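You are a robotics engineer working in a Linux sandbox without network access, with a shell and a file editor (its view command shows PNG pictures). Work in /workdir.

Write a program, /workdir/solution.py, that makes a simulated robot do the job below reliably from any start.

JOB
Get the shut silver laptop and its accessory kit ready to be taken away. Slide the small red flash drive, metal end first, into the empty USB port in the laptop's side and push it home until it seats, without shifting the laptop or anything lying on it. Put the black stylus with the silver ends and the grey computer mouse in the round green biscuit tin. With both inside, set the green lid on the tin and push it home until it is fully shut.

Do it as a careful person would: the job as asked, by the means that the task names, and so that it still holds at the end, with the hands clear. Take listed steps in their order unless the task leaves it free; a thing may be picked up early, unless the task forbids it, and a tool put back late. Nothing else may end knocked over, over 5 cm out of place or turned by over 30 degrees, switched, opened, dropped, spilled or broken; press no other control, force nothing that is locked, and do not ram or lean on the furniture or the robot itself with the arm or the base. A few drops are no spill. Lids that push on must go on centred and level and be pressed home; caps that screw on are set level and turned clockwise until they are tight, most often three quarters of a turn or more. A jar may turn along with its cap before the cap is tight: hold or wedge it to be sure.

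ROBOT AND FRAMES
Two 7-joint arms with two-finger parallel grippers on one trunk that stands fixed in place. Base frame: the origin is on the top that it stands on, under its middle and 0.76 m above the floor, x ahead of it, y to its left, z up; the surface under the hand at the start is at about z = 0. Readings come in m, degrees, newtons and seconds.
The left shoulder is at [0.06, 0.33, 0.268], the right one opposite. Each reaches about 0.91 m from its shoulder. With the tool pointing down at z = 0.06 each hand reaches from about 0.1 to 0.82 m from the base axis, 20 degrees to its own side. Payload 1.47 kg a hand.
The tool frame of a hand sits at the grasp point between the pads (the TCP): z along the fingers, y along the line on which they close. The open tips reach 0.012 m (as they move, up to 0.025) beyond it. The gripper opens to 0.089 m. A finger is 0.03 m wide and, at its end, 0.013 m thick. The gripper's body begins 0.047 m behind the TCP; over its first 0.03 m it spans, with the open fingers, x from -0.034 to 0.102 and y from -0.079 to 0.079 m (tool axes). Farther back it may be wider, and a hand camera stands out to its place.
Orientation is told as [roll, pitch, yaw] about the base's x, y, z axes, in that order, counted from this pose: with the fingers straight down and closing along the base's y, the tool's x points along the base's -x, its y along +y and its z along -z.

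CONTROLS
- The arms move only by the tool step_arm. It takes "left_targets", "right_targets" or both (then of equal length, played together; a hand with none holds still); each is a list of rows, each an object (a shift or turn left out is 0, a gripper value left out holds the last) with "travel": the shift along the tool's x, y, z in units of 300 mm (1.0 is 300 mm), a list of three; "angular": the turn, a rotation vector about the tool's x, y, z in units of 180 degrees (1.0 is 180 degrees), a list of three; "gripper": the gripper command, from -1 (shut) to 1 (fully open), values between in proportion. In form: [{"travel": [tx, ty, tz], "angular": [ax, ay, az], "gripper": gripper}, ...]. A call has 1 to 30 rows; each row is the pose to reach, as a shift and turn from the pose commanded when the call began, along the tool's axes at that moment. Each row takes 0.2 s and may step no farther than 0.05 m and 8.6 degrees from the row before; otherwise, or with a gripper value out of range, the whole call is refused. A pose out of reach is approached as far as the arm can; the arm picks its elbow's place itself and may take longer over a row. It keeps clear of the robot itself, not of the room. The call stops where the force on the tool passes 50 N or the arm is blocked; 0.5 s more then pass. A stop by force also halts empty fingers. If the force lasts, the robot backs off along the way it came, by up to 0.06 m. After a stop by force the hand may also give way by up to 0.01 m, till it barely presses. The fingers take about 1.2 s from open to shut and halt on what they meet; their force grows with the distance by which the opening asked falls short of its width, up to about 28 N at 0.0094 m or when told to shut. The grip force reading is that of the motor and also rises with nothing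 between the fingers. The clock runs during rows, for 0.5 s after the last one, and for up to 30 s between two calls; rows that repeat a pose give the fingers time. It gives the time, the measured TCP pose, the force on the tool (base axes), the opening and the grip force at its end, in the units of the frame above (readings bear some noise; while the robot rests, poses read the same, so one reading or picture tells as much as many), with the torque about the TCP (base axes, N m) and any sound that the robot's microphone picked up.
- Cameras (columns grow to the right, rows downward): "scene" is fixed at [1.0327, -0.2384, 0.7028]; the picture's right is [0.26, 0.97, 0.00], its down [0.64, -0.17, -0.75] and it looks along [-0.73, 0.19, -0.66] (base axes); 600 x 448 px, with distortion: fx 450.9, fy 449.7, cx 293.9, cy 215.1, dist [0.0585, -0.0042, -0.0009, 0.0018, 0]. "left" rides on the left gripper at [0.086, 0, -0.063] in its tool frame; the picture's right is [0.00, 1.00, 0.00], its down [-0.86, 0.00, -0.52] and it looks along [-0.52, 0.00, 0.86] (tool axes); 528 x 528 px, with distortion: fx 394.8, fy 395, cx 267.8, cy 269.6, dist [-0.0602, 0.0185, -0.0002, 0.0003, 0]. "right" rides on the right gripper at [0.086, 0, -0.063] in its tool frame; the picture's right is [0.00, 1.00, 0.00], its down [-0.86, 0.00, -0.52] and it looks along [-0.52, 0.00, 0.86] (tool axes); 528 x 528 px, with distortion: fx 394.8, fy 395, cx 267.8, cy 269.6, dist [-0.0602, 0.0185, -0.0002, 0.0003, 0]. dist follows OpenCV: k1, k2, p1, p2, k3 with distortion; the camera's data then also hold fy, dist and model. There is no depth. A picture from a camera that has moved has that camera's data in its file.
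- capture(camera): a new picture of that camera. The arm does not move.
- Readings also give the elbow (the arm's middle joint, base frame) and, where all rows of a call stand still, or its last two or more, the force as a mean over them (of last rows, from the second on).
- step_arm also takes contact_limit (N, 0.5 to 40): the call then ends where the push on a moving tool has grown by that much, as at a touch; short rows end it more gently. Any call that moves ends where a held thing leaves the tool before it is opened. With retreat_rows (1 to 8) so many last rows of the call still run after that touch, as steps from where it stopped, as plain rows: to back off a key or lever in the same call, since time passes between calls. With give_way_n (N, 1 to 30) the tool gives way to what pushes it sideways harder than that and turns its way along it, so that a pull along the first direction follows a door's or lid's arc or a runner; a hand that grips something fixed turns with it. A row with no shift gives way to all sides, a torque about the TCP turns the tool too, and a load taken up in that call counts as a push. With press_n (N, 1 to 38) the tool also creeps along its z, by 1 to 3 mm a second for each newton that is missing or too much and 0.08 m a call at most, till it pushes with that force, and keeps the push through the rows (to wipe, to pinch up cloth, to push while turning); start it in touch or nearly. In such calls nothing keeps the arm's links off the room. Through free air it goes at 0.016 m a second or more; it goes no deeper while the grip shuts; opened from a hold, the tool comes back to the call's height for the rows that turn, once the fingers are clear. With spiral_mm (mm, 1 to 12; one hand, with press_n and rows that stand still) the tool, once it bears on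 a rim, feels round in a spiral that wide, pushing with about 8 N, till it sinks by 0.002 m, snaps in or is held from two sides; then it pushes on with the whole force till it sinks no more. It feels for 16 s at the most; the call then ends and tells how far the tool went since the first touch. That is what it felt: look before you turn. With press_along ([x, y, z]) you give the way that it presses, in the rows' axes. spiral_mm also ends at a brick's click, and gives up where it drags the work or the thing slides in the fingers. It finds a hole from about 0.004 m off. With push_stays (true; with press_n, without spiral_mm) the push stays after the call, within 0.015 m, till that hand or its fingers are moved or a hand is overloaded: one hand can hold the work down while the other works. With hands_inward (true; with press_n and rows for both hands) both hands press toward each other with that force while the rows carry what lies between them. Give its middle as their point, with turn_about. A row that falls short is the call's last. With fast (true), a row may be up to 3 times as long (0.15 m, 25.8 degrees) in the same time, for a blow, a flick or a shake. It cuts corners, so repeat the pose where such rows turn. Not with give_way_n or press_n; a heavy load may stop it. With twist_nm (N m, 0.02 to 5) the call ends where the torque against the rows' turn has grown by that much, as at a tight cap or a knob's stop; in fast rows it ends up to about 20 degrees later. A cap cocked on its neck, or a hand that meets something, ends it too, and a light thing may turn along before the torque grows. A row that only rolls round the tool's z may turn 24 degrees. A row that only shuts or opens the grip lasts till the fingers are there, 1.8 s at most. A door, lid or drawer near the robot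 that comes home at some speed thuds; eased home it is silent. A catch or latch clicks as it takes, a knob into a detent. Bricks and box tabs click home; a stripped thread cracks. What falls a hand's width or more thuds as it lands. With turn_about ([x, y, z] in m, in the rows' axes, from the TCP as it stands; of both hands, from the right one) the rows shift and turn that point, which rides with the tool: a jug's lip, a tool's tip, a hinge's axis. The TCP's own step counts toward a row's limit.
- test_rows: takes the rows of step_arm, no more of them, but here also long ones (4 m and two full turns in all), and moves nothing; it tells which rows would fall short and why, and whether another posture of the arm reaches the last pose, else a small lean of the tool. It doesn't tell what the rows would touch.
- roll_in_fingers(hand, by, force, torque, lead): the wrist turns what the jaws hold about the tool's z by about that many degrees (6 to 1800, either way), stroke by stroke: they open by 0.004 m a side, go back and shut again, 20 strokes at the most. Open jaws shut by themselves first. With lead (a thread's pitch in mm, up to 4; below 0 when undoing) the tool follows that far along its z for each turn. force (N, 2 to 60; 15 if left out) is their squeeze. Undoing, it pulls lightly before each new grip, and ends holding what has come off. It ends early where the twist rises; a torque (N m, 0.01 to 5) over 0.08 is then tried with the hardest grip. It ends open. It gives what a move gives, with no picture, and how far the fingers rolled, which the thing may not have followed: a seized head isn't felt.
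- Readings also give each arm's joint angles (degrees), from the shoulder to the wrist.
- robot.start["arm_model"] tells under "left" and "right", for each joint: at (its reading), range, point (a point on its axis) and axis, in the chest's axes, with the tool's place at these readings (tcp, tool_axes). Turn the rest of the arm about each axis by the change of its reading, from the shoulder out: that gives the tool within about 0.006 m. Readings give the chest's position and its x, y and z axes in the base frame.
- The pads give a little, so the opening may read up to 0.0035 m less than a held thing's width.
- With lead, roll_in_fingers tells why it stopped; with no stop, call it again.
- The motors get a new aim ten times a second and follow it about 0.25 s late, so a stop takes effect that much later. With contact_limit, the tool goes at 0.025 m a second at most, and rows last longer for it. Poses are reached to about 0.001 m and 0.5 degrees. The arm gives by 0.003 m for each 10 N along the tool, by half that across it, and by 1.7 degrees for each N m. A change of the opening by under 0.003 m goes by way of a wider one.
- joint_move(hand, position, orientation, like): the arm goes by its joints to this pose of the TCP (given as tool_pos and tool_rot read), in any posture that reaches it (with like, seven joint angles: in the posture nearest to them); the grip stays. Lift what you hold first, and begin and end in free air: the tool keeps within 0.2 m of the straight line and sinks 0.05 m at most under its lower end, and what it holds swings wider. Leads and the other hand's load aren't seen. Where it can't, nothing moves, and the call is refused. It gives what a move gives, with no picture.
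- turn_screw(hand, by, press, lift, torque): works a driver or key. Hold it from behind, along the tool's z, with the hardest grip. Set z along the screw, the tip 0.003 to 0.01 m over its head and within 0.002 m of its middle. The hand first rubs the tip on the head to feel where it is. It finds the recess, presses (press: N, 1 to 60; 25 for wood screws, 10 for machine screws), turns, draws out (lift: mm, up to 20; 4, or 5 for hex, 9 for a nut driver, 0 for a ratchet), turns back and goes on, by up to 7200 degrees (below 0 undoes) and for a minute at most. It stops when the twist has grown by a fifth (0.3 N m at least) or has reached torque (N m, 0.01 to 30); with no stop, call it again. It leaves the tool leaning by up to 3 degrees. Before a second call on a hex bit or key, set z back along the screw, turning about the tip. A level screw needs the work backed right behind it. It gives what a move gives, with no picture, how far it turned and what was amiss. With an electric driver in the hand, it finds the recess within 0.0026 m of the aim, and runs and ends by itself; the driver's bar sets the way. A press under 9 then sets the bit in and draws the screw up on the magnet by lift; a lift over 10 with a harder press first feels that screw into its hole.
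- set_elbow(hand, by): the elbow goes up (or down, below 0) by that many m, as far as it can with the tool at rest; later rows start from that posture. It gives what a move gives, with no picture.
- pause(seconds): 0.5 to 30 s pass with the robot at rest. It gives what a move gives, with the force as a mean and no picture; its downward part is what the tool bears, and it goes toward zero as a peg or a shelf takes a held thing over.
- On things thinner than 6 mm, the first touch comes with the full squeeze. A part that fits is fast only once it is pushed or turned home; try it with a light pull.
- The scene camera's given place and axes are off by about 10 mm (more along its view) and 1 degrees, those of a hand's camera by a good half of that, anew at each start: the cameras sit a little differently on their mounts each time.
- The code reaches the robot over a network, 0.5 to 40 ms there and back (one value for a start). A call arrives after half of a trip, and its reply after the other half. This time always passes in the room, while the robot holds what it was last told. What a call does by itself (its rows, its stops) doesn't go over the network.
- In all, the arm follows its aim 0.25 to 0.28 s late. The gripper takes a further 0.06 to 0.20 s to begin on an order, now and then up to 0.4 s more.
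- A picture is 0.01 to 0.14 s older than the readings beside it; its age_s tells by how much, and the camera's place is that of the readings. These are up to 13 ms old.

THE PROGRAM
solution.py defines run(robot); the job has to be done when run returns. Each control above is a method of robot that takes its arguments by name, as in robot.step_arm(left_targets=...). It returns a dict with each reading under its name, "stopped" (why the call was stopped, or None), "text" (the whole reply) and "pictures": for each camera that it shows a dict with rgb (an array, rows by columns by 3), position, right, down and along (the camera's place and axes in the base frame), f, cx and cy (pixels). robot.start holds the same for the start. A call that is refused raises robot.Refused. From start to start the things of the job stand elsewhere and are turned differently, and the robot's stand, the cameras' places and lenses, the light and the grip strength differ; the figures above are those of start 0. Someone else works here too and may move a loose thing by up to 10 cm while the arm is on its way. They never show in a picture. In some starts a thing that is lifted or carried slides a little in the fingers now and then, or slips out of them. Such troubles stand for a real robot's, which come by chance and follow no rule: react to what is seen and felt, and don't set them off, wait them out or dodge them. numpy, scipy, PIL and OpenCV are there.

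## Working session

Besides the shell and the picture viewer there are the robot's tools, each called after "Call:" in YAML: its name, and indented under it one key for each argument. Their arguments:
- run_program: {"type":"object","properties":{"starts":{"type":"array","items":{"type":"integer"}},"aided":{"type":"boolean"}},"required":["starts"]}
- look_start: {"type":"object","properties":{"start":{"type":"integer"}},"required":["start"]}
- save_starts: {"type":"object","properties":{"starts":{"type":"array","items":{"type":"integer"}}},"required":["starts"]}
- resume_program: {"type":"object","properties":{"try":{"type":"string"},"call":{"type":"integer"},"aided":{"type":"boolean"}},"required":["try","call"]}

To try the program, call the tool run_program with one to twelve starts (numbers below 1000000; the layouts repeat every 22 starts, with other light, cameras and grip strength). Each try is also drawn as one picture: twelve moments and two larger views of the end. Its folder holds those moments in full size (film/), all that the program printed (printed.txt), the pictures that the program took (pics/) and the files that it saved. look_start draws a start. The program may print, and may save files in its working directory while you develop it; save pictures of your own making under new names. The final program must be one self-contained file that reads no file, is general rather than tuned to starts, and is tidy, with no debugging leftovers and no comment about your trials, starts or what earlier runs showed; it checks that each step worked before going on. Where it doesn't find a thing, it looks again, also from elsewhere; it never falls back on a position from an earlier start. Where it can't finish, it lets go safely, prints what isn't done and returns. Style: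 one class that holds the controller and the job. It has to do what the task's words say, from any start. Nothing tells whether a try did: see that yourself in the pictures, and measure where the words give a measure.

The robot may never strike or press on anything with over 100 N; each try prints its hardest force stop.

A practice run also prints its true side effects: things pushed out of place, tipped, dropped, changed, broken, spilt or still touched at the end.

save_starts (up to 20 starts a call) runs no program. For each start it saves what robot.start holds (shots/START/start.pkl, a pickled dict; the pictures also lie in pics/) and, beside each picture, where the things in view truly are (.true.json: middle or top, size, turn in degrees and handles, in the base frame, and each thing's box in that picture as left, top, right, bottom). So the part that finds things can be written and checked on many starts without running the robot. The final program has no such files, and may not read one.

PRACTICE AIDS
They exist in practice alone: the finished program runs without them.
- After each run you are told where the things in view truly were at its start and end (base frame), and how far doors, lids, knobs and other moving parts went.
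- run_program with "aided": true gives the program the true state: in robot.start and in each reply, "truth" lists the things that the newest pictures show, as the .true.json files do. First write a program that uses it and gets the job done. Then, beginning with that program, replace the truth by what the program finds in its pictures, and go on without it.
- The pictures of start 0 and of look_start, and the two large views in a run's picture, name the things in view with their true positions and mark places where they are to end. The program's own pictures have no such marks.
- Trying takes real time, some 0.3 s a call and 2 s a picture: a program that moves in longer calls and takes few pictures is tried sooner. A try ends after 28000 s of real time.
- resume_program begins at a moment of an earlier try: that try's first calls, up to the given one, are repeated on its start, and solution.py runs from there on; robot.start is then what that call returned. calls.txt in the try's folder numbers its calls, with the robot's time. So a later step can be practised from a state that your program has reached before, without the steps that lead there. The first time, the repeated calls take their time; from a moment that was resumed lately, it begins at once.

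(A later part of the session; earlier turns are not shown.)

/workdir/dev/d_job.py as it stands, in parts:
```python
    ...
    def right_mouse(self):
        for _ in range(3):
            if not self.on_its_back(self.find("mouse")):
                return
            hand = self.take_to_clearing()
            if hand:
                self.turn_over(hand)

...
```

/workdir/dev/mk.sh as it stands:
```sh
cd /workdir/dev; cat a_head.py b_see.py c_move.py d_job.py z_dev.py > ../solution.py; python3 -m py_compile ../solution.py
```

```bash
cd /workdir/dev; cat d_job.py
```

```text
    # ---------------------------------------------------------------- taking things

    def crowding(self, name, poses, width):
        """For each pose, how much of the hand lies where no view has shown the bare desk behind it."""
        place, hull = self.places[name], self.hull(width, 0.003)
        points = np.array([pose[:3] + hull @ self.axes(pose).T for pose in poses])
        points[..., 2] = np.maximum(points[..., 2], 0.003)
        along, across, height = np.moveaxis((points - [*place[:2], 0]) @ self.flat(place[2]).T, -1, 0)
        free = (height > 0.18) | (self.outside(SHAPES[name], along, across) < 0.004 + 0.3 * height)
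        for view in self.views:
            free |= self.tone(view, points, "wood") > 0.9
        return np.sum(~free * np.interp(height, (0.02, 0.06, 0.12), (3.0, 1.0, 0.1)), axis=1)

    def grasp(self, name, style):
        """The pose that takes a thing, at its present place, in a style of (shift, turn, pitch, roll)."""
        hold, place = HOLDS[name], self.places[name]
        shift, turn, pitch, roll = style
        pose = np.array([0, 0, 0, (0 if name == "lid" else place[2]) + turn, pitch, roll], float)
        sines = np.abs(np.sin(np.radians([pitch, roll])))
        height = hold.height + sines @ [0.015, hold.width / 2 + 0.013]
        inset = 0.01 if name in ("mouse", "lid") else 0.0
        axis = self.axes(pose)[:, 2]
        pose[:3] = self.spot(place, [shift, 0, height]) - axis * self.tip(hold.width) + axis * [1, 1, 0] * inset
        return pose

    def room(self, pose, width):
        """How far the hand at a pose and an opening stays from the tin."""
        points = pose[:3] + self.hull(width) @ self.axes(pose).T
        return np.maximum(*self.tin_gap(points - [*self.places["tin"][:2], 0])).min()

    def grasps(self, name, bound, failed):
        """Hands and styles for taking a thing to where it is bound, the best first and unlike those that failed."""
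        hold = HOLDS[name]
        styles = list(product(hold.shifts, hold.turns, hold.pitches, hold.rolls))
        poses = [self.grasp(name, style) for style in styles]
        hull, options = self.hull(hold.opening), []
        for style, pose, crowding in zip(styles, poses, self.crowding(name, poses, hold.opening)):
            points, room = pose[:3] + hull @ self.axes(pose).T, self.room(pose, hold.opening)
            shift, turn, pitch, roll = style
            cost = (crowding / 12 + 500 * max(0.006 - room, 0) + 40 * self.intrusion(points)
                    + 15 * abs(shift - hold.shifts[0]) + abs(self.wrap(turn, 30 if name == "lid" else 180)) / 15
                    + abs(pitch - hold.pitches[0]) / 40 + abs(roll) / 12
                    + sum(0.3 * (turn == other[1]) * (1 + (style == other)) for other in failed))
            options += [(cost + self.strain(hand, pose) + self.stretch(hand, bound), hand, style) for hand in HANDS]
            self.why = {**getattr(self, 'why', {}), style: (round(cost, 2), round(crowding, 1), round(room, 3), round(self.intrusion(points), 3))}  # DEV
        return [option[1:] for option in sorted(options)]

    def poise(self, hand, pose, width):
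        """Hovers over a pose with the fingers at an opening; False if the hand cannot go down to it."""
        self.park(OTHER[hand])
        self.rise(hand)
        self.grip(hand, width)
        return (self.reaches(hand, [pose], any_posture=True) and self.hover(hand, self.raised(pose, CRUISE))
                and self.reaches(hand, [self.nearest(hand, pose)]))

    def approach(self, name, grasps):
        """Hovers over the first grasp that its hand can go down to, and returns that hand and the grasp's style."""
        for hand, style in grasps[:150]:
            if self.poise(hand, self.grasp(name, style), HOLDS[name].opening):
                self.log('approach', name, hand, style, self.why[style], np.round(self.state[hand + "_joint angles"]))
                return hand, style
        raise RuntimeError(f"the {name} is out of reach")

    def stays(self, hand, name, style, slack, strictness):
        """Looks at a thing again; True if its grasp is still within some slack of where it was thought to be."""
        before = self.grasp(name, style)
        if not self.locate(name, [self.look(hand)], self.places[name], strictness):
            return False
        shift = self.grasp(name, style) - before
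        self.log(' descend', name, 'shift', shift * [1000, 1000, 1000, 1, 1, 1])
        along, across, _ = self.flat(before[3]) @ shift[:3]
        return np.hypot(along * (0.5 if name == "stylus" else 1), across) < slack and abs(self.wrap(shift[3])) < 12

    def descend(self, hand, name, style, leeway):
        """Goes down to a grasp in two stages, with a look to aim by after the first and a check after the second.

        The lid by then fills the view and is left to be checked by the grip.
        """
        if not (self.move(hand, self.raised(self.grasp(name, style), LOW)) and self.stays(hand, name, style, 0.015, 1.0)
                and self.lower(hand, self.grasp(name, style)) < leeway):
            return False
        place = self.places[name]
        if name != "lid" and not self.stays(hand, name, style, 0.2 * HOLDS[name].opening, 0.7):
            return False
        self.places[name] = place
        return True

    def holds(self, hand, name):
        return abs(self.width(hand) - HOLDS[name].width) < HOLDS[name].spread

    def take_up(self, hand, name):
        """Takes a gripped thing as the load, and draws it clear of the arms' columns, which widen above the desk."""
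        taken = self.pose(hand)
        for column in self.shoulder.values():
            place = self.places[name]
            rim = self.spot(place, self.outline(SHAPES[name])[0])[:, :2]
            lack = COLUMN_RADIUS - np.linalg.norm(rim - column, axis=1).min()
            if lack > 0:
                shift = (place[:2] - column) * lack / np.linalg.norm(place[:2] - column)
                self.log('draw clear', shift)
                self.move(hand, self.raised(taken, taken[2] + 0.008))
                self.move(hand, taken + [*shift, 0.014, 0, 0, 0], contact_limit=5.0)
                self.places[name] = place + [*(self.pose(hand) - taken)[:2], 0]
                taken = self.raised(self.pose(hand), taken[2])
        self.load = Load(hand, name, taken)

    def make_room(self, name):
        """Draws the tin under 4 cm away from a thing that lies against it, with the shut fingers hooked inside."""
        dx, dy = (self.places["tin"] - self.places[name])[:2]
        away = np.r_[self.places["tin"][:2], np.degrees(np.arctan2(dy, dx))]
        way = np.r_[self.flat(away[2])[0], 0, 0, 0]
        poses = [np.r_[self.spot(away, [0.06, 0, SHAPES["tin"].high]), away[2] + turn, 0, 0] for turn in (0, 180)]
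        for hand, pose in sorted(product(HANDS, poses), key=lambda option: self.strain(*option)):
            if self.poise(hand, pose, 0.0):
                if self.lower(hand, pose) < 0.005:
                    self.tin_drawn = True
                    if not self.move(hand, pose + 0.056 * way, 0.004, contact_limit=5.0):
                        self.move(hand, pose + 0.056 * way, 0.004, contact_limit=5.0)
                    self.log('made room', self.pose(hand) - self.nearest(hand, pose), self.state[hand + '_ft_force'])
                    self.move(hand, self.pose(hand) - 0.01 * way)
                return self.rise(hand)

    def pick(self, name, bound):
        """Finds a thing and grips it where it lies.

        Later tries take a new look at what stands round it, and allow for its lying on top of something flat.
        """
        failed = []
        for _ in range(7):
            if failed:
                self.survey()
                self.find("tin")
            views = self.find(name)
            if name == "mouse":
                self.orient_mouse(views)
            hand, style = self.approach(name, self.grasps(name, bound, failed))
            if self.descend(hand, name, style, 0.003 + 0.004 * len(failed)):
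                self.grip(hand, 0.0)
                self.log(' closed', name, self.width(hand), self.pose(hand))
                if self.holds(hand, name):
                    return self.take_up(hand, name)
                self.grip(hand, HOLDS[name].opening)
            failed.append(style)
            self.rise(hand)
            if not self.tin_drawn and self.room(self.grasp(name, style), HOLDS[name].opening) < 0:
                self.make_room(name)
        raise RuntimeError(f"the {name} could not be picked up")

    def let_go(self):
        """Opens the fingers a little, notes where the load is left and lifts the hand clear."""
        (hand, name, taken), self.load = self.load, None
        pose = self.pose(hand)
        self.places[name] = np.r_[pose[:2], self.places[name][2] + pose[3] - taken[3]]
        self.grip(hand, self.width(hand) + 0.012)
        self.rise(hand)

    def set_down(self, here=False):
        """Sets the load down if it is still held, on the bare desk here or else where it was taken, and lets go."""
        hand, name, taken = self.load
        self.log('set down', name, self.holds(hand, name), self.width(hand))

        def landed():
            desk = self.raised(self.pose(hand), taken[2] - 0.001)
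            return not self.holds(hand, name) or self.lower(hand, desk, 2.0) < 0.009

        if not (here and landed()) and self.holds(hand, name):
            self.log('carry back', self.pose(hand)[2] - taken[2] + 0.001)
            self.carry(hand, [taken])
            landed()
        self.let_go()

    # ---------------------------------------------------------------- the flash drive

    def scan_sides(self):
        """Looks along the laptop's sides for an empty port, the side nearer the drive first; None if there is none."""
        laptop = self.places["laptop"]
        sides = [np.r_[self.spot(laptop, [sign * SHAPES["laptop"].length, 0, 0])[:2], laptop[2] + 90 * (1 + sign)]
                 for sign in (1, -1)]
        sides.sort(key=lambda side: np.linalg.norm(side[:2] - self.places["drive"][:2]))
        for side, shift in product(sides, (0.0, -0.06, 0.06)):
            pose = np.r_[self.spot(side, [-0.05, shift, 0.115]), side[2], -20.0, 0]
            for hand in sorted(HANDS, key=lambda h: self.strain(h, pose)):
                if self.hover(hand, self.raised(pose, CRUISE)) and self.reaches(hand, [self.nearest(hand, pose)]):
                    self.grip(hand, OPEN)
                    self.move(hand, self.raised(pose, CARRY))
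                    self.move(hand, pose, contact_limit=3.0)
                    port = self.port_in(self.look(hand), side, SHAPES["laptop"].width - 0.01)
                    self.log('port', port)
                    if port is not None:
                        return port
                    break
        return None

    def find_port(self):
        """The place of the empty port, with a yaw that points into the laptop."""
        for _ in range(3):
            port = self.scan_sides()
            if port is not None:
                return port
            self.find("laptop")
        raise RuntimeError("no empty port was found")

    def insert(self, port, slack):
        """Takes the drive to the port and pushes it home, unless it has slid by more than some slack on the way."""
        hand, name, taken = self.load
        shape = SHAPES[name]
        front = (self.spot(self.places[name], [shape.length, 0, shape.high]) - taken[:3]) @ self.axes(taken) * [1, 0, 1]
        first = self.drive_in_hand(self.look(hand), front)[0]

        def before(gap, aside=0.0):
            tcp = self.spot(port, [front[0] - PLUG_LENGTH - gap, -aside, taken[2] + PORT_HEIGHT - shape.high / 2])
            return np.r_[tcp, port[2], taken[4], 0]

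        def depth():
            return (self.pose(hand) - before(0.0))[:3] @ inward

        wait, inward = before(0.016), self.flat(port[2])[0]
        near = np.linalg.norm(taken[:2] - wait[:2]) < 0.04 and abs(self.wrap(taken[3] - port[2])) < 20
        if not (self.carry(hand, [wait], wait[2] + 0.005 if near else CARRY) is not None
                and self.holds(hand, name) and self.lower(hand, wait) < 0.0025):
            return False
        view = self.look(hand)
        ahead, aside = self.drive_in_hand(view, front)
        self.log('at port: slide', first * 1000, (ahead - first) * 1000, 'aside', aside * 1000, self.pose(hand) - self.nearest(hand, wait))
        if np.nan_to_num(abs(ahead - first), nan=0.0025) > slack:
            return False
        mouth = self.port_in(view, port, 0.005)
        port = port if mouth is None else mouth
        self.line_up(hand, before(0.0025, np.nan_to_num(aside)), inward)
        self.snapped = False
        self.press(hand, inward, 7.0, spiral_mm=4.0 if mouth is None else 3.0)
        self.log('depth', depth(), mouth)
        if not self.snapped and depth() > PLUG_LENGTH / 2:
            self.press(hand, inward, 10.0)
        if self.snapped and abs(depth() - PLUG_LENGTH) < 0.005:
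            self.places["plugged drive"] = np.r_[self.spot(port, [-shape.length, 0, 0])[:2], port[2]]
            return True
        self.move(hand, np.r_[self.pose(hand)[:3] - inward * max(depth() + 0.016, 0), self.pose(hand)[3:]], 0.004)
        return False

    def plug_in(self):
        for _ in range(2):
            port = self.find_port()
            for slack in (0.001, 0.0015, 0.002, 0.003):
                self.pick("drive", self.spot(port, [-0.033, 0, 0]))
                if self.insert(port, slack):
                    return self.let_go()
                self.set_down(here=True)
            self.find("laptop")
        raise RuntimeError("the drive would not seat in the port")

    # ---------------------------------------------------------------- a mouse that has fallen over

    def tumble(self, place):
        """Poses that grip the mouse at a place, stand it on its nose past the upright, and lay it down beyond."""
        steps = [(0.022, 0.028, 50), (0.022, 0.1, 50), (0.022, 0.1, -50), (0.022, 0.066, -50), (-0.018, 0.064, -35),
                 (-0.075, 0.026, 0)]
        return [np.r_[self.spot(place, [along, 0, height]), place[2], pitch, 0] for along, height, pitch in steps]

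    def clearings(self):
        """Hands and places in the middle of the desk with room for turning the mouse over, the best first."""
        here, cell = self.places["mouse"], 0.004
        grid = np.moveaxis(np.mgrid[0:0.7:cell, -0.6:0.6:cell, 0:1], 0, -1)[:, :, 0]
        along, across, _ = np.moveaxis((grid - [*here[:2], 0]) @ self.flat(here[2]).T, -1, 0)
        bare = (self.chart(self.views, grid, "wood") > 0.4) | (self.outside(SHAPES["mouse"], along, across) < 0.025)
        room = ndimage.distance_transform_edt(bare, cell)
        track, options = np.linspace([-0.1, 0, 0], [0.1, 0, 0], 11), []
        for place in product(np.arange(0.2, 0.55, 0.03), np.arange(-0.39, 0.4, 0.03), range(0, 360, 30)):
            rows, columns, _ = ((self.spot(place, track) - grid[0, 0]) / cell).astype(int).T
            cost = 30 * max(0.095 - room[rows, columns].min(), 0) + np.linalg.norm(place[:2] - here[:2])
            poses = self.tumble(place)[::3]
            options += [(cost + max(self.strain(hand, pose) for pose in poses), hand, place) for hand in HANDS]
        self.log('clearings', np.round([(o[0], *o[2]) for o in sorted(options)[:2]], 2).tolist(), min(options)[1])
        return [(hand, np.array(place)) for _, hand, place in sorted(options)[:12]]

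    def take_to_clearing(self):
        """Moves the mouse to where there is room to turn it over, and returns the hand for that; None if it fails."""
        self.survey()
        options = self.clearings()
        self.pick("mouse", options[0][1])
        (hand, name, taken), here = self.load, self.places["mouse"]
        offset = (taken[:3] - [*here[:2], 0]) @ self.flat(here[2]).T
        goals = [np.r_[self.spot(place, offset), taken[3] + place[2] - here[2], taken[4:]] for _, place in options]
        goal = self.carry(hand, goals)
        if goal is None or not self.holds(hand, name) or self.lower(hand, self.raised(goal, goal[2] - 0.001)) > 0.009:
            return self.set_down()
        self.let_go()
        hand, self.places[name] = next(option for option, other in zip(options, goals) if other is goal)
        return hand

    def turn_over(self, hand):
        """Turns the mouse over its nose, which drags on the desk while the body pivots between lightly shut pads."""
        start, lifted, tilted, standing, *laying = self.tumble(self.places["mouse"])
        if (self.poise(hand, start, HOLDS["mouse"].opening) and self.move(hand, lifted)
                and self.lower(hand, start) < 0.004):
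            self.grip(hand, 0.0)
            self.log(' gripped', self.width(hand))
            if self.holds(hand, "mouse") and self.move(hand, lifted) and self.move(hand, tilted):
                self.lower(hand, standing, 1.5)
                self.log(' stood', self.pose(hand)[2])
                self.squeeze(hand, self.width(hand) - 0.003)
                for pose in laying:
                    self.move(hand, pose, 0.005, contact_limit=8.0)
                    self.log(' tumbling', self.pose(hand), self.width(hand), self.state[hand + '_grip_force'], self.state[hand + '_ft_force'])
            self.grip(hand, HOLDS["mouse"].opening)
        self.rise(hand)

    def right_mouse(self):
        for _ in range(3):
            if not self.on_its_back(self.find("mouse")):
                return
            hand = self.take_to_clearing()
            if hand:
                self.turn_over(hand)

    # ---------------------------------------------------------------- the tin

    def clash(self, pose, body):
        """The cost of a pose over the tin's foot in room for the other thing: the stylus belongs at the wall."""
        points = (pose[:3] + body @ self.axes(pose).T) * [1, 1, 0]
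        if self.load.name == "stylus":
            return -25 * np.linalg.norm(points, axis=1).min()
        along, across, _ = ((self.packed - points.mean(axis=0)) @ self.flat(pose[3]).T).T
        return 80 * (0.02 - self.outside(SHAPES["mouse"], along, across).min(initial=0.02))

    def berths(self, body, caution):
        """Poses that lay the load on the tin's floor, the best first; caution weighs the room left at the wall."""
        hand, name, taken = self.load
        hull = np.r_[body, self.hull(self.width(hand) + 0.012)]
        margins = np.where(np.arange(len(hull)) < len(body), 0.016, 0.012)
        rolls = (0, 12, -12) if name == "stylus" else {taken[5], 0}
        fits = []
        for pitch, roll in product({taken[4], np.clip(taken[4], 0, 13)}, rolls):
            points = hull @ self.axes([0, 0, 0, 0, pitch, roll]).T
            for along, across in product(np.arange(-0.05, 0.051, 0.005), repeat=2):
                tcp = np.array([along, across, TIN_FLOOR - points[:, 2].min()])
                radial, above = self.tin_gap(tcp + points)
                cramp = caution * (margins - np.maximum(-radial, above)).max(initial=0)
                fits.append((cramp + abs(pitch - taken[4]) / 25 + abs(roll - taken[5]) / 100, tcp, pitch, roll))
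        least = min(fit[0] for fit in fits)
        fits = [fit for fit in fits if fit[0] < least + 0.6]
        options = []
        for yaw in taken[3] + np.arange(0.0, 360.0, 15.0):
            poses = [(cost, np.r_[tcp @ self.flat(yaw), yaw, pitch, roll]) for cost, tcp, pitch, roll in fits]
            cost, goal = min(((cost + self.clash(pose, body), pose) for cost, pose in poses), key=lambda pair: pair[0])
            goal[:2] += self.places["tin"][:2]
            turn = abs(self.twist(hand, goal) - self.twist(hand, taken))
            options.append((cost + self.strain(hand, goal) + turn / 500, goal))
        self.log('berth', name, round(least, 2), min(options, key=lambda option: option[0]))
        return [option[1] for option in sorted(options, key=lambda option: option[0])]

    def lay_in(self):
        """Carries the load to the tin, makes sure where the tin is, and lowers it; True once it is on the floor."""
        hand, name, taken = self.load
        body = (self.spot(self.places[name], self.outline(SHAPES[name], 24)[0]) - taken[:3]) @ self.axes(taken)
        for caution in (130, 400, 1200):
            tin = self.places["tin"]
            goal = self.carry(hand, self.berths(body, caution))
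            if goal is None or not self.holds(hand, name):
                return False
            lookouts = (self.raised(goal, CARRY), np.r_[goal[:2], CRUISE, goal[3], min(goal[4], 0), goal[5]])
            if not any(self.move(hand, pose) and self.locate("tin", [self.look(hand)], tin) for pose in lookouts):
                return False
            if np.linalg.norm(self.places["tin"][:2] - tin[:2]) < 0.004:
                self.move(hand, self.raised(goal, LOW))
                if self.lower(hand, self.raised(goal, goal[2] - 0.001), 2.0) < 0.025:
                    self.log(' lowered', self.pose(hand)[2] - goal[2], self.width(hand))
                    return True
        return False

    def stow(self, name):
        for _ in range(5):
            if name == "mouse":
                self.right_mouse()
            self.pick(name, self.places["tin"])
            if self.lay_in():
                self.let_go()
            else:
                self.set_down()
            if any(self.in_tin(name, view) for view in self.find("tin")):
                return
            over_tin = np.linalg.norm(self.places[name][:2] - self.places["tin"][:2]) < 0.08
            if over_tin and not self.locate(name, self.survey()):
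                return
        raise RuntimeError(f"the {name} could not be put in the tin")

    def seat_lid(self):
        """Carries the lid to the tin, feels it over the rim and pushes it down by its knob; True once it is down."""
        hand, name, taken = self.load
        middle = ([*self.places[name][:2], 0] - taken[:3]) @ self.axes(taken) * [1, 0, 1]
        goals = [taken + [0, 0, 0, turn, 0, 0] for turn in range(-180, 180, 15)]
        for goal in goals:
            goal[:3] = [*self.places["tin"][:2], LID_RISE] - self.axes(goal) @ middle
        goals.sort(key=lambda goal: self.strain(hand, goal) + abs(goal[3] - taken[3]) / 300)
        self.snapped = False
        goal = self.carry(hand, goals, CARRY + 0.01)
        for spiral in (4.0, 6.0, 8.0, 10.0):
            if goal is None or not self.holds(hand, name):
                return False
            self.move(hand, self.raised(goal, self.pose(hand)[2] + 0.008))
            on_rim = self.lower(hand, self.raised(goal, goal[2] + 0.006)) > 0.003
            self.log('lid lowered', self.pose(hand) - self.nearest(hand, goal), self.snapped)
            self.press(hand, -UP, 14.0, **({"spiral_mm": spiral} if on_rim else {}))
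            self.log('lid pushed', self.pose(hand) - self.nearest(hand, goal), self.snapped)
            if self.snapped:
                return True
            if self.pose(hand)[2] < goal[2] + 0.005:
                goal[:2] = self.pose(hand)[:2]
        return self.pose(hand)[2] < goal[2] + 0.005

    def press_home(self, hand):
        """Presses the lid with the tips of the open fingers, whose height then tells whether it is fully shut."""
        self.grip(hand, HOLDS["lid"].opening)
        pose = self.pose(hand)
        home = self.raised(pose, LID_RISE + LID_TOP - (self.hull(self.width(hand)) @ self.axes(pose)[2]).min())
        if self.lower(hand, home) < 0.005:
            self.log('lid felt', self.pose(hand)[2] - home[2])
            self.press(hand, -UP, 16.0)
        self.log('lid pressed', self.pose(hand)[2] - home[2])
        if self.pose(hand)[2] - home[2] < (0.003 if self.snapped else 0.001):
            return True
        self.move(hand, self.raised(self.pose(hand), self.pose(hand)[2] + 0.003))
        self.grip(hand, 0.0)
        return False

    def tilted_grasps(self, height, tilt):
        """Hands and poses for taking a lid that lies at a height and tilt, and each pose as it is for a level lid."""
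        hold, foot, options = HOLDS["lid"], np.r_[self.places["lid"][:2], 0.0], []
        for turn, pitch in product(range(0, 360, 15), hold.pitches):
            level = self.grasp("lid", (0, turn, pitch, 0))
            pose = self.posed(foot + height * UP + tilt @ (level[:3] - foot), tilt @ self.axes(level))
            points = pose[:3] + self.hull(hold.opening) @ self.axes(pose).T
            cost = 40 * self.intrusion(points) + abs(pitch) / 40 + abs(pose[5]) / 12
            options += [(cost + self.strain(hand, pose), hand, pose, level) for hand in HANDS]
        return [option[1:] for option in sorted(options, key=lambda option: option[0])]

    def retake_lid(self, home):
        """Grips a lid that has fallen onto something, as if it had been taken at its home place on the desk.

        False if it lies flat on the desk or is not seen, which leaves it to be picked up in the usual way.
        """
        for _ in range(3):
            height, tilt = self.fallen_lid(self.survey())
            if height is None or height < 0.005:
                return False
            for hand, pose, level in self.tilted_grasps(height, tilt)[:60]:
                if self.poise(hand, pose, HOLDS["lid"].opening):
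                    self.log('retake', hand, pose, level, np.round(self.state[hand + "_joint angles"]))
                    self.move(hand, self.raised(pose, pose[2] + 0.06))
                    self.lower(hand, pose, 2.0)
                    self.grip(hand, 0.0)
                    self.log(' closed', self.width(hand), self.pose(hand) - self.nearest(hand, pose))
                    if self.holds(hand, "lid"):
                        level[:2] += (home - self.places["lid"])[:2]
                        self.places["lid"], self.load = home, Load(hand, "lid", level)
                        return True
                    self.grip(hand, HOLDS["lid"].opening)
                    break
        raise RuntimeError("the fallen lid could not be picked up")

    def shut_tin(self):
        self.pick("lid", self.places["tin"])
        for _ in range(6):
            hand, home = self.load.hand, self.places["lid"]
            on_tin = np.linalg.norm(self.pose(hand)[:2] - self.places["tin"][:2]) < 0.02
            if (on_tin and self.press_home(hand)) or (self.seat_lid() and self.press_home(hand)):
                self.places["shut lid"] = self.places["tin"]
                return self.let_go()
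            self.set_down()
            if not self.retake_lid(home):
                self.find("tin")
                self.pick("lid", self.places["tin"])
        raise RuntimeError("the lid would not shut")

    # ---------------------------------------------------------------- the job

    def prepare(self):
        views = self.survey()
        self.calibrate()
        for name in THINGS:
            if not self.locate(name, views):
                self.find(name)

    def review(self):
        """Looks from above at the lid and the drive, which must have stayed where they were put."""
        for name in ("shut lid", "plugged drive"):
            place = self.places[name]
            if not self.inspect(name) or np.linalg.norm(self.places[name][:2] - place[:2]) > 0.01:
                raise RuntimeError(f"the {name} is not seen in its place")
            self.log('review', name, (self.places[name] - place) * [1000, 1000, 1])

    def run(self):
        steps = [("find the things", self.prepare),
                 ("plug in the flash drive", self.plug_in),
                 ("put the stylus in the tin", lambda: self.stow("stylus")),
                 ("put the mouse in the tin", lambda: self.stow("mouse")),
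                 ("shut the tin", self.shut_tin),
                 ("confirm the result", self.review)]
        for number, (_, step) in enumerate(steps):
            try:
                step()
            except (RuntimeError, ValueError, self.robot.Refused) as trouble:
                self.log('TROUBLE', trouble)
                print(f"Stopped because {trouble}. Not done: {', '.join(what for what, _ in steps[number:])}.")
                with suppress(self.robot.Refused):
                    if self.load:
                        self.set_down()
                    for hand in HANDS:
                        self.rise(hand)
                return
        print("The drive is plugged in, and the tin is shut with the stylus and the mouse inside.")
```

```bash
cd /workdir/dev; python3 - <<'E'
s=open('d_job.py').read()
s=s.replace('''    def right_mouse(self):
        for _''','''    def right_mouse(self):
        """Puts the mouse back on its feet if it lies on its back."""
        for _''')
open('d_job.py','w').write(s)
E
sh mk.sh; cat z_dev.py; cat lg.sh lg2.sh lg3.sh; cat e20.py e21.py
```

```text
    def log(self, *a):
        np.set_printoptions(precision=4, suppress=True, linewidth=200)
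        print(f"[{self.state['time']:.0f}]", *a, file=self.logfile, flush=True)


def run(robot):
    import pickle, traceback
    job = Job(robot)
    job.logfile = open('log.txt', 'w')
    try:
        job.run()
    except Exception:
        traceback.print_exc(file=job.logfile)
        print(traceback.format_exc()[-600:])
    job.logfile.close()
    pickle.dump(dict(views=[{k: v for k, v in w.items() if k != 'mask'} for w in job.kept], mount=job.mount, wood=job.wood, places=job.places,
                     start={k: v for k, v in robot.start.items() if k != 'pictures'}), open('all.pkl', 'wb'))
# brief log: lg.sh run_dir
for d in "$@"; do echo "== $d"; grep -v -e 'locate.*True' -e ' descend' -e 'port score' -e 'closed' -e 'swing refused' -e '\] port' -e 'berth' -e 'lid ref' $d/log.txt | sed 's/np.float64//g; s/array//g; s/  */ /g; s/stopped in row [0-9]* ([a-z]* hand): //; s/the force on the tool changed by as much as was asked.*/TOUCH/; s/\(\.[0-9]\{4\}\)[0-9]*/\1/g' | cut -c1-170; done
# very brief log
for d in "$@"; do echo "== $d"; grep -v -e 'locate.*True' -e ' descend' -e 'port score' -e 'closed' -e 'swing refused' -e '\] port' -e 'berth' -e 'lid ref' -e 'TOUCH' -e 'as much as was asked' -e ' pressed \[' -e 'review' -e '  lowered' -e 'lid felt' $d/log.txt | sed 's/np.float64//g; s/array//g; s/  */ /g; s/stopped in row [0-9]* ([a-z]* hand): //; s/\(\.[0-9]\{4\}\)[0-9]*/\1/g; s/\(approach.*)) \).*/\1/; s/\(at port: slide [^[]*\).*/\1/; s/\(depth [0-9.-]*\) \[.*/\1/' | cut -c1-130; done
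# only what is unusual
for d in "$@"; do echo "== $d $(grep -c '\] approach' $d/log.txt) approaches"; grep -e 'left the tool' -e 'set down' -e 'False \[' -e 'False None' -e TROUBLE -e Error -e 'lid pushed' -e 'lid pressed' -e 'draw clear' -e 'in tin [a-z]* 0\.[0-8]' -e 'out of reach' -e blocked -e 'passed' $d/log.txt | sed 's/  */ /g; s/stopped in row [0-9]* ([a-z]* hand): //; s/\(\.[0-9]\{4\}\)[0-9]*/\1/g; s/; the commanded pose is now the//' | cut -c1-110; done
# the last view into the open tin, and the end of each try
import sys,glob,json,cv2,numpy as np
def grey_share(f):
    im=cv2.imread(f); h,s,v=cv2.split(cv2.cvtColor(im,cv2.COLOR_BGR2HSV))
    return ((s<125)&(v>60)&(im[...,2]>=im[...,1]))[110:300,170:360].mean()
a,b=[],[]
for d in sorted(glob.glob(sys.argv[1])):
    fs=[f for f in sorted(glob.glob(d+'/pics/*.png')) if 'scene' not in f]
    f=next(f for f in fs[-4::-1] if grey_share(f)>0.5)
    im=cv2.imread(f)[50:370,104:424].copy(); cv2.putText(im,d[-4:]+' '+f.split('/')[-1][:3],(4,16),0,0.55,(0,255,255),2); a.append(im)
    im=cv2.imread(sorted(glob.glob(d+'/film/*.png'))[-1]); im=cv2.resize(im,(480,358),interpolation=cv2.INTER_AREA); cv2.putText(im,d[-4:],(4,16),0,0.55,(0,255,255),2); b.append(im)
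for ims,out in ((a,'m.png'),(b,'m2.png')):
    while len(ims)%4: ims.append(np.zeros_like(ims[0]))
    cv2.imwrite('/workdir/dev/'+out,np.vstack([np.hstack(ims[i:i+4]) for i in range(0,len(ims),4)]))
import sys,glob,json
for d in sys.argv[1:]:
    fs=[f for f in sorted(glob.glob(d+'/pics/*.json')) if not f.split('/')[-1].startswith('000')][14:]
    out=[]
    for f in fs:
        p=json.load(open(f))['position']; n=f.split('/')[-1]
        out.append(f"{n[:3]}{n[4]}({p[0]*100:.0f},{p[1]*100:.0f},{p[2]*100:.0f})")
    print(d[-4:],' '.join(out))
```

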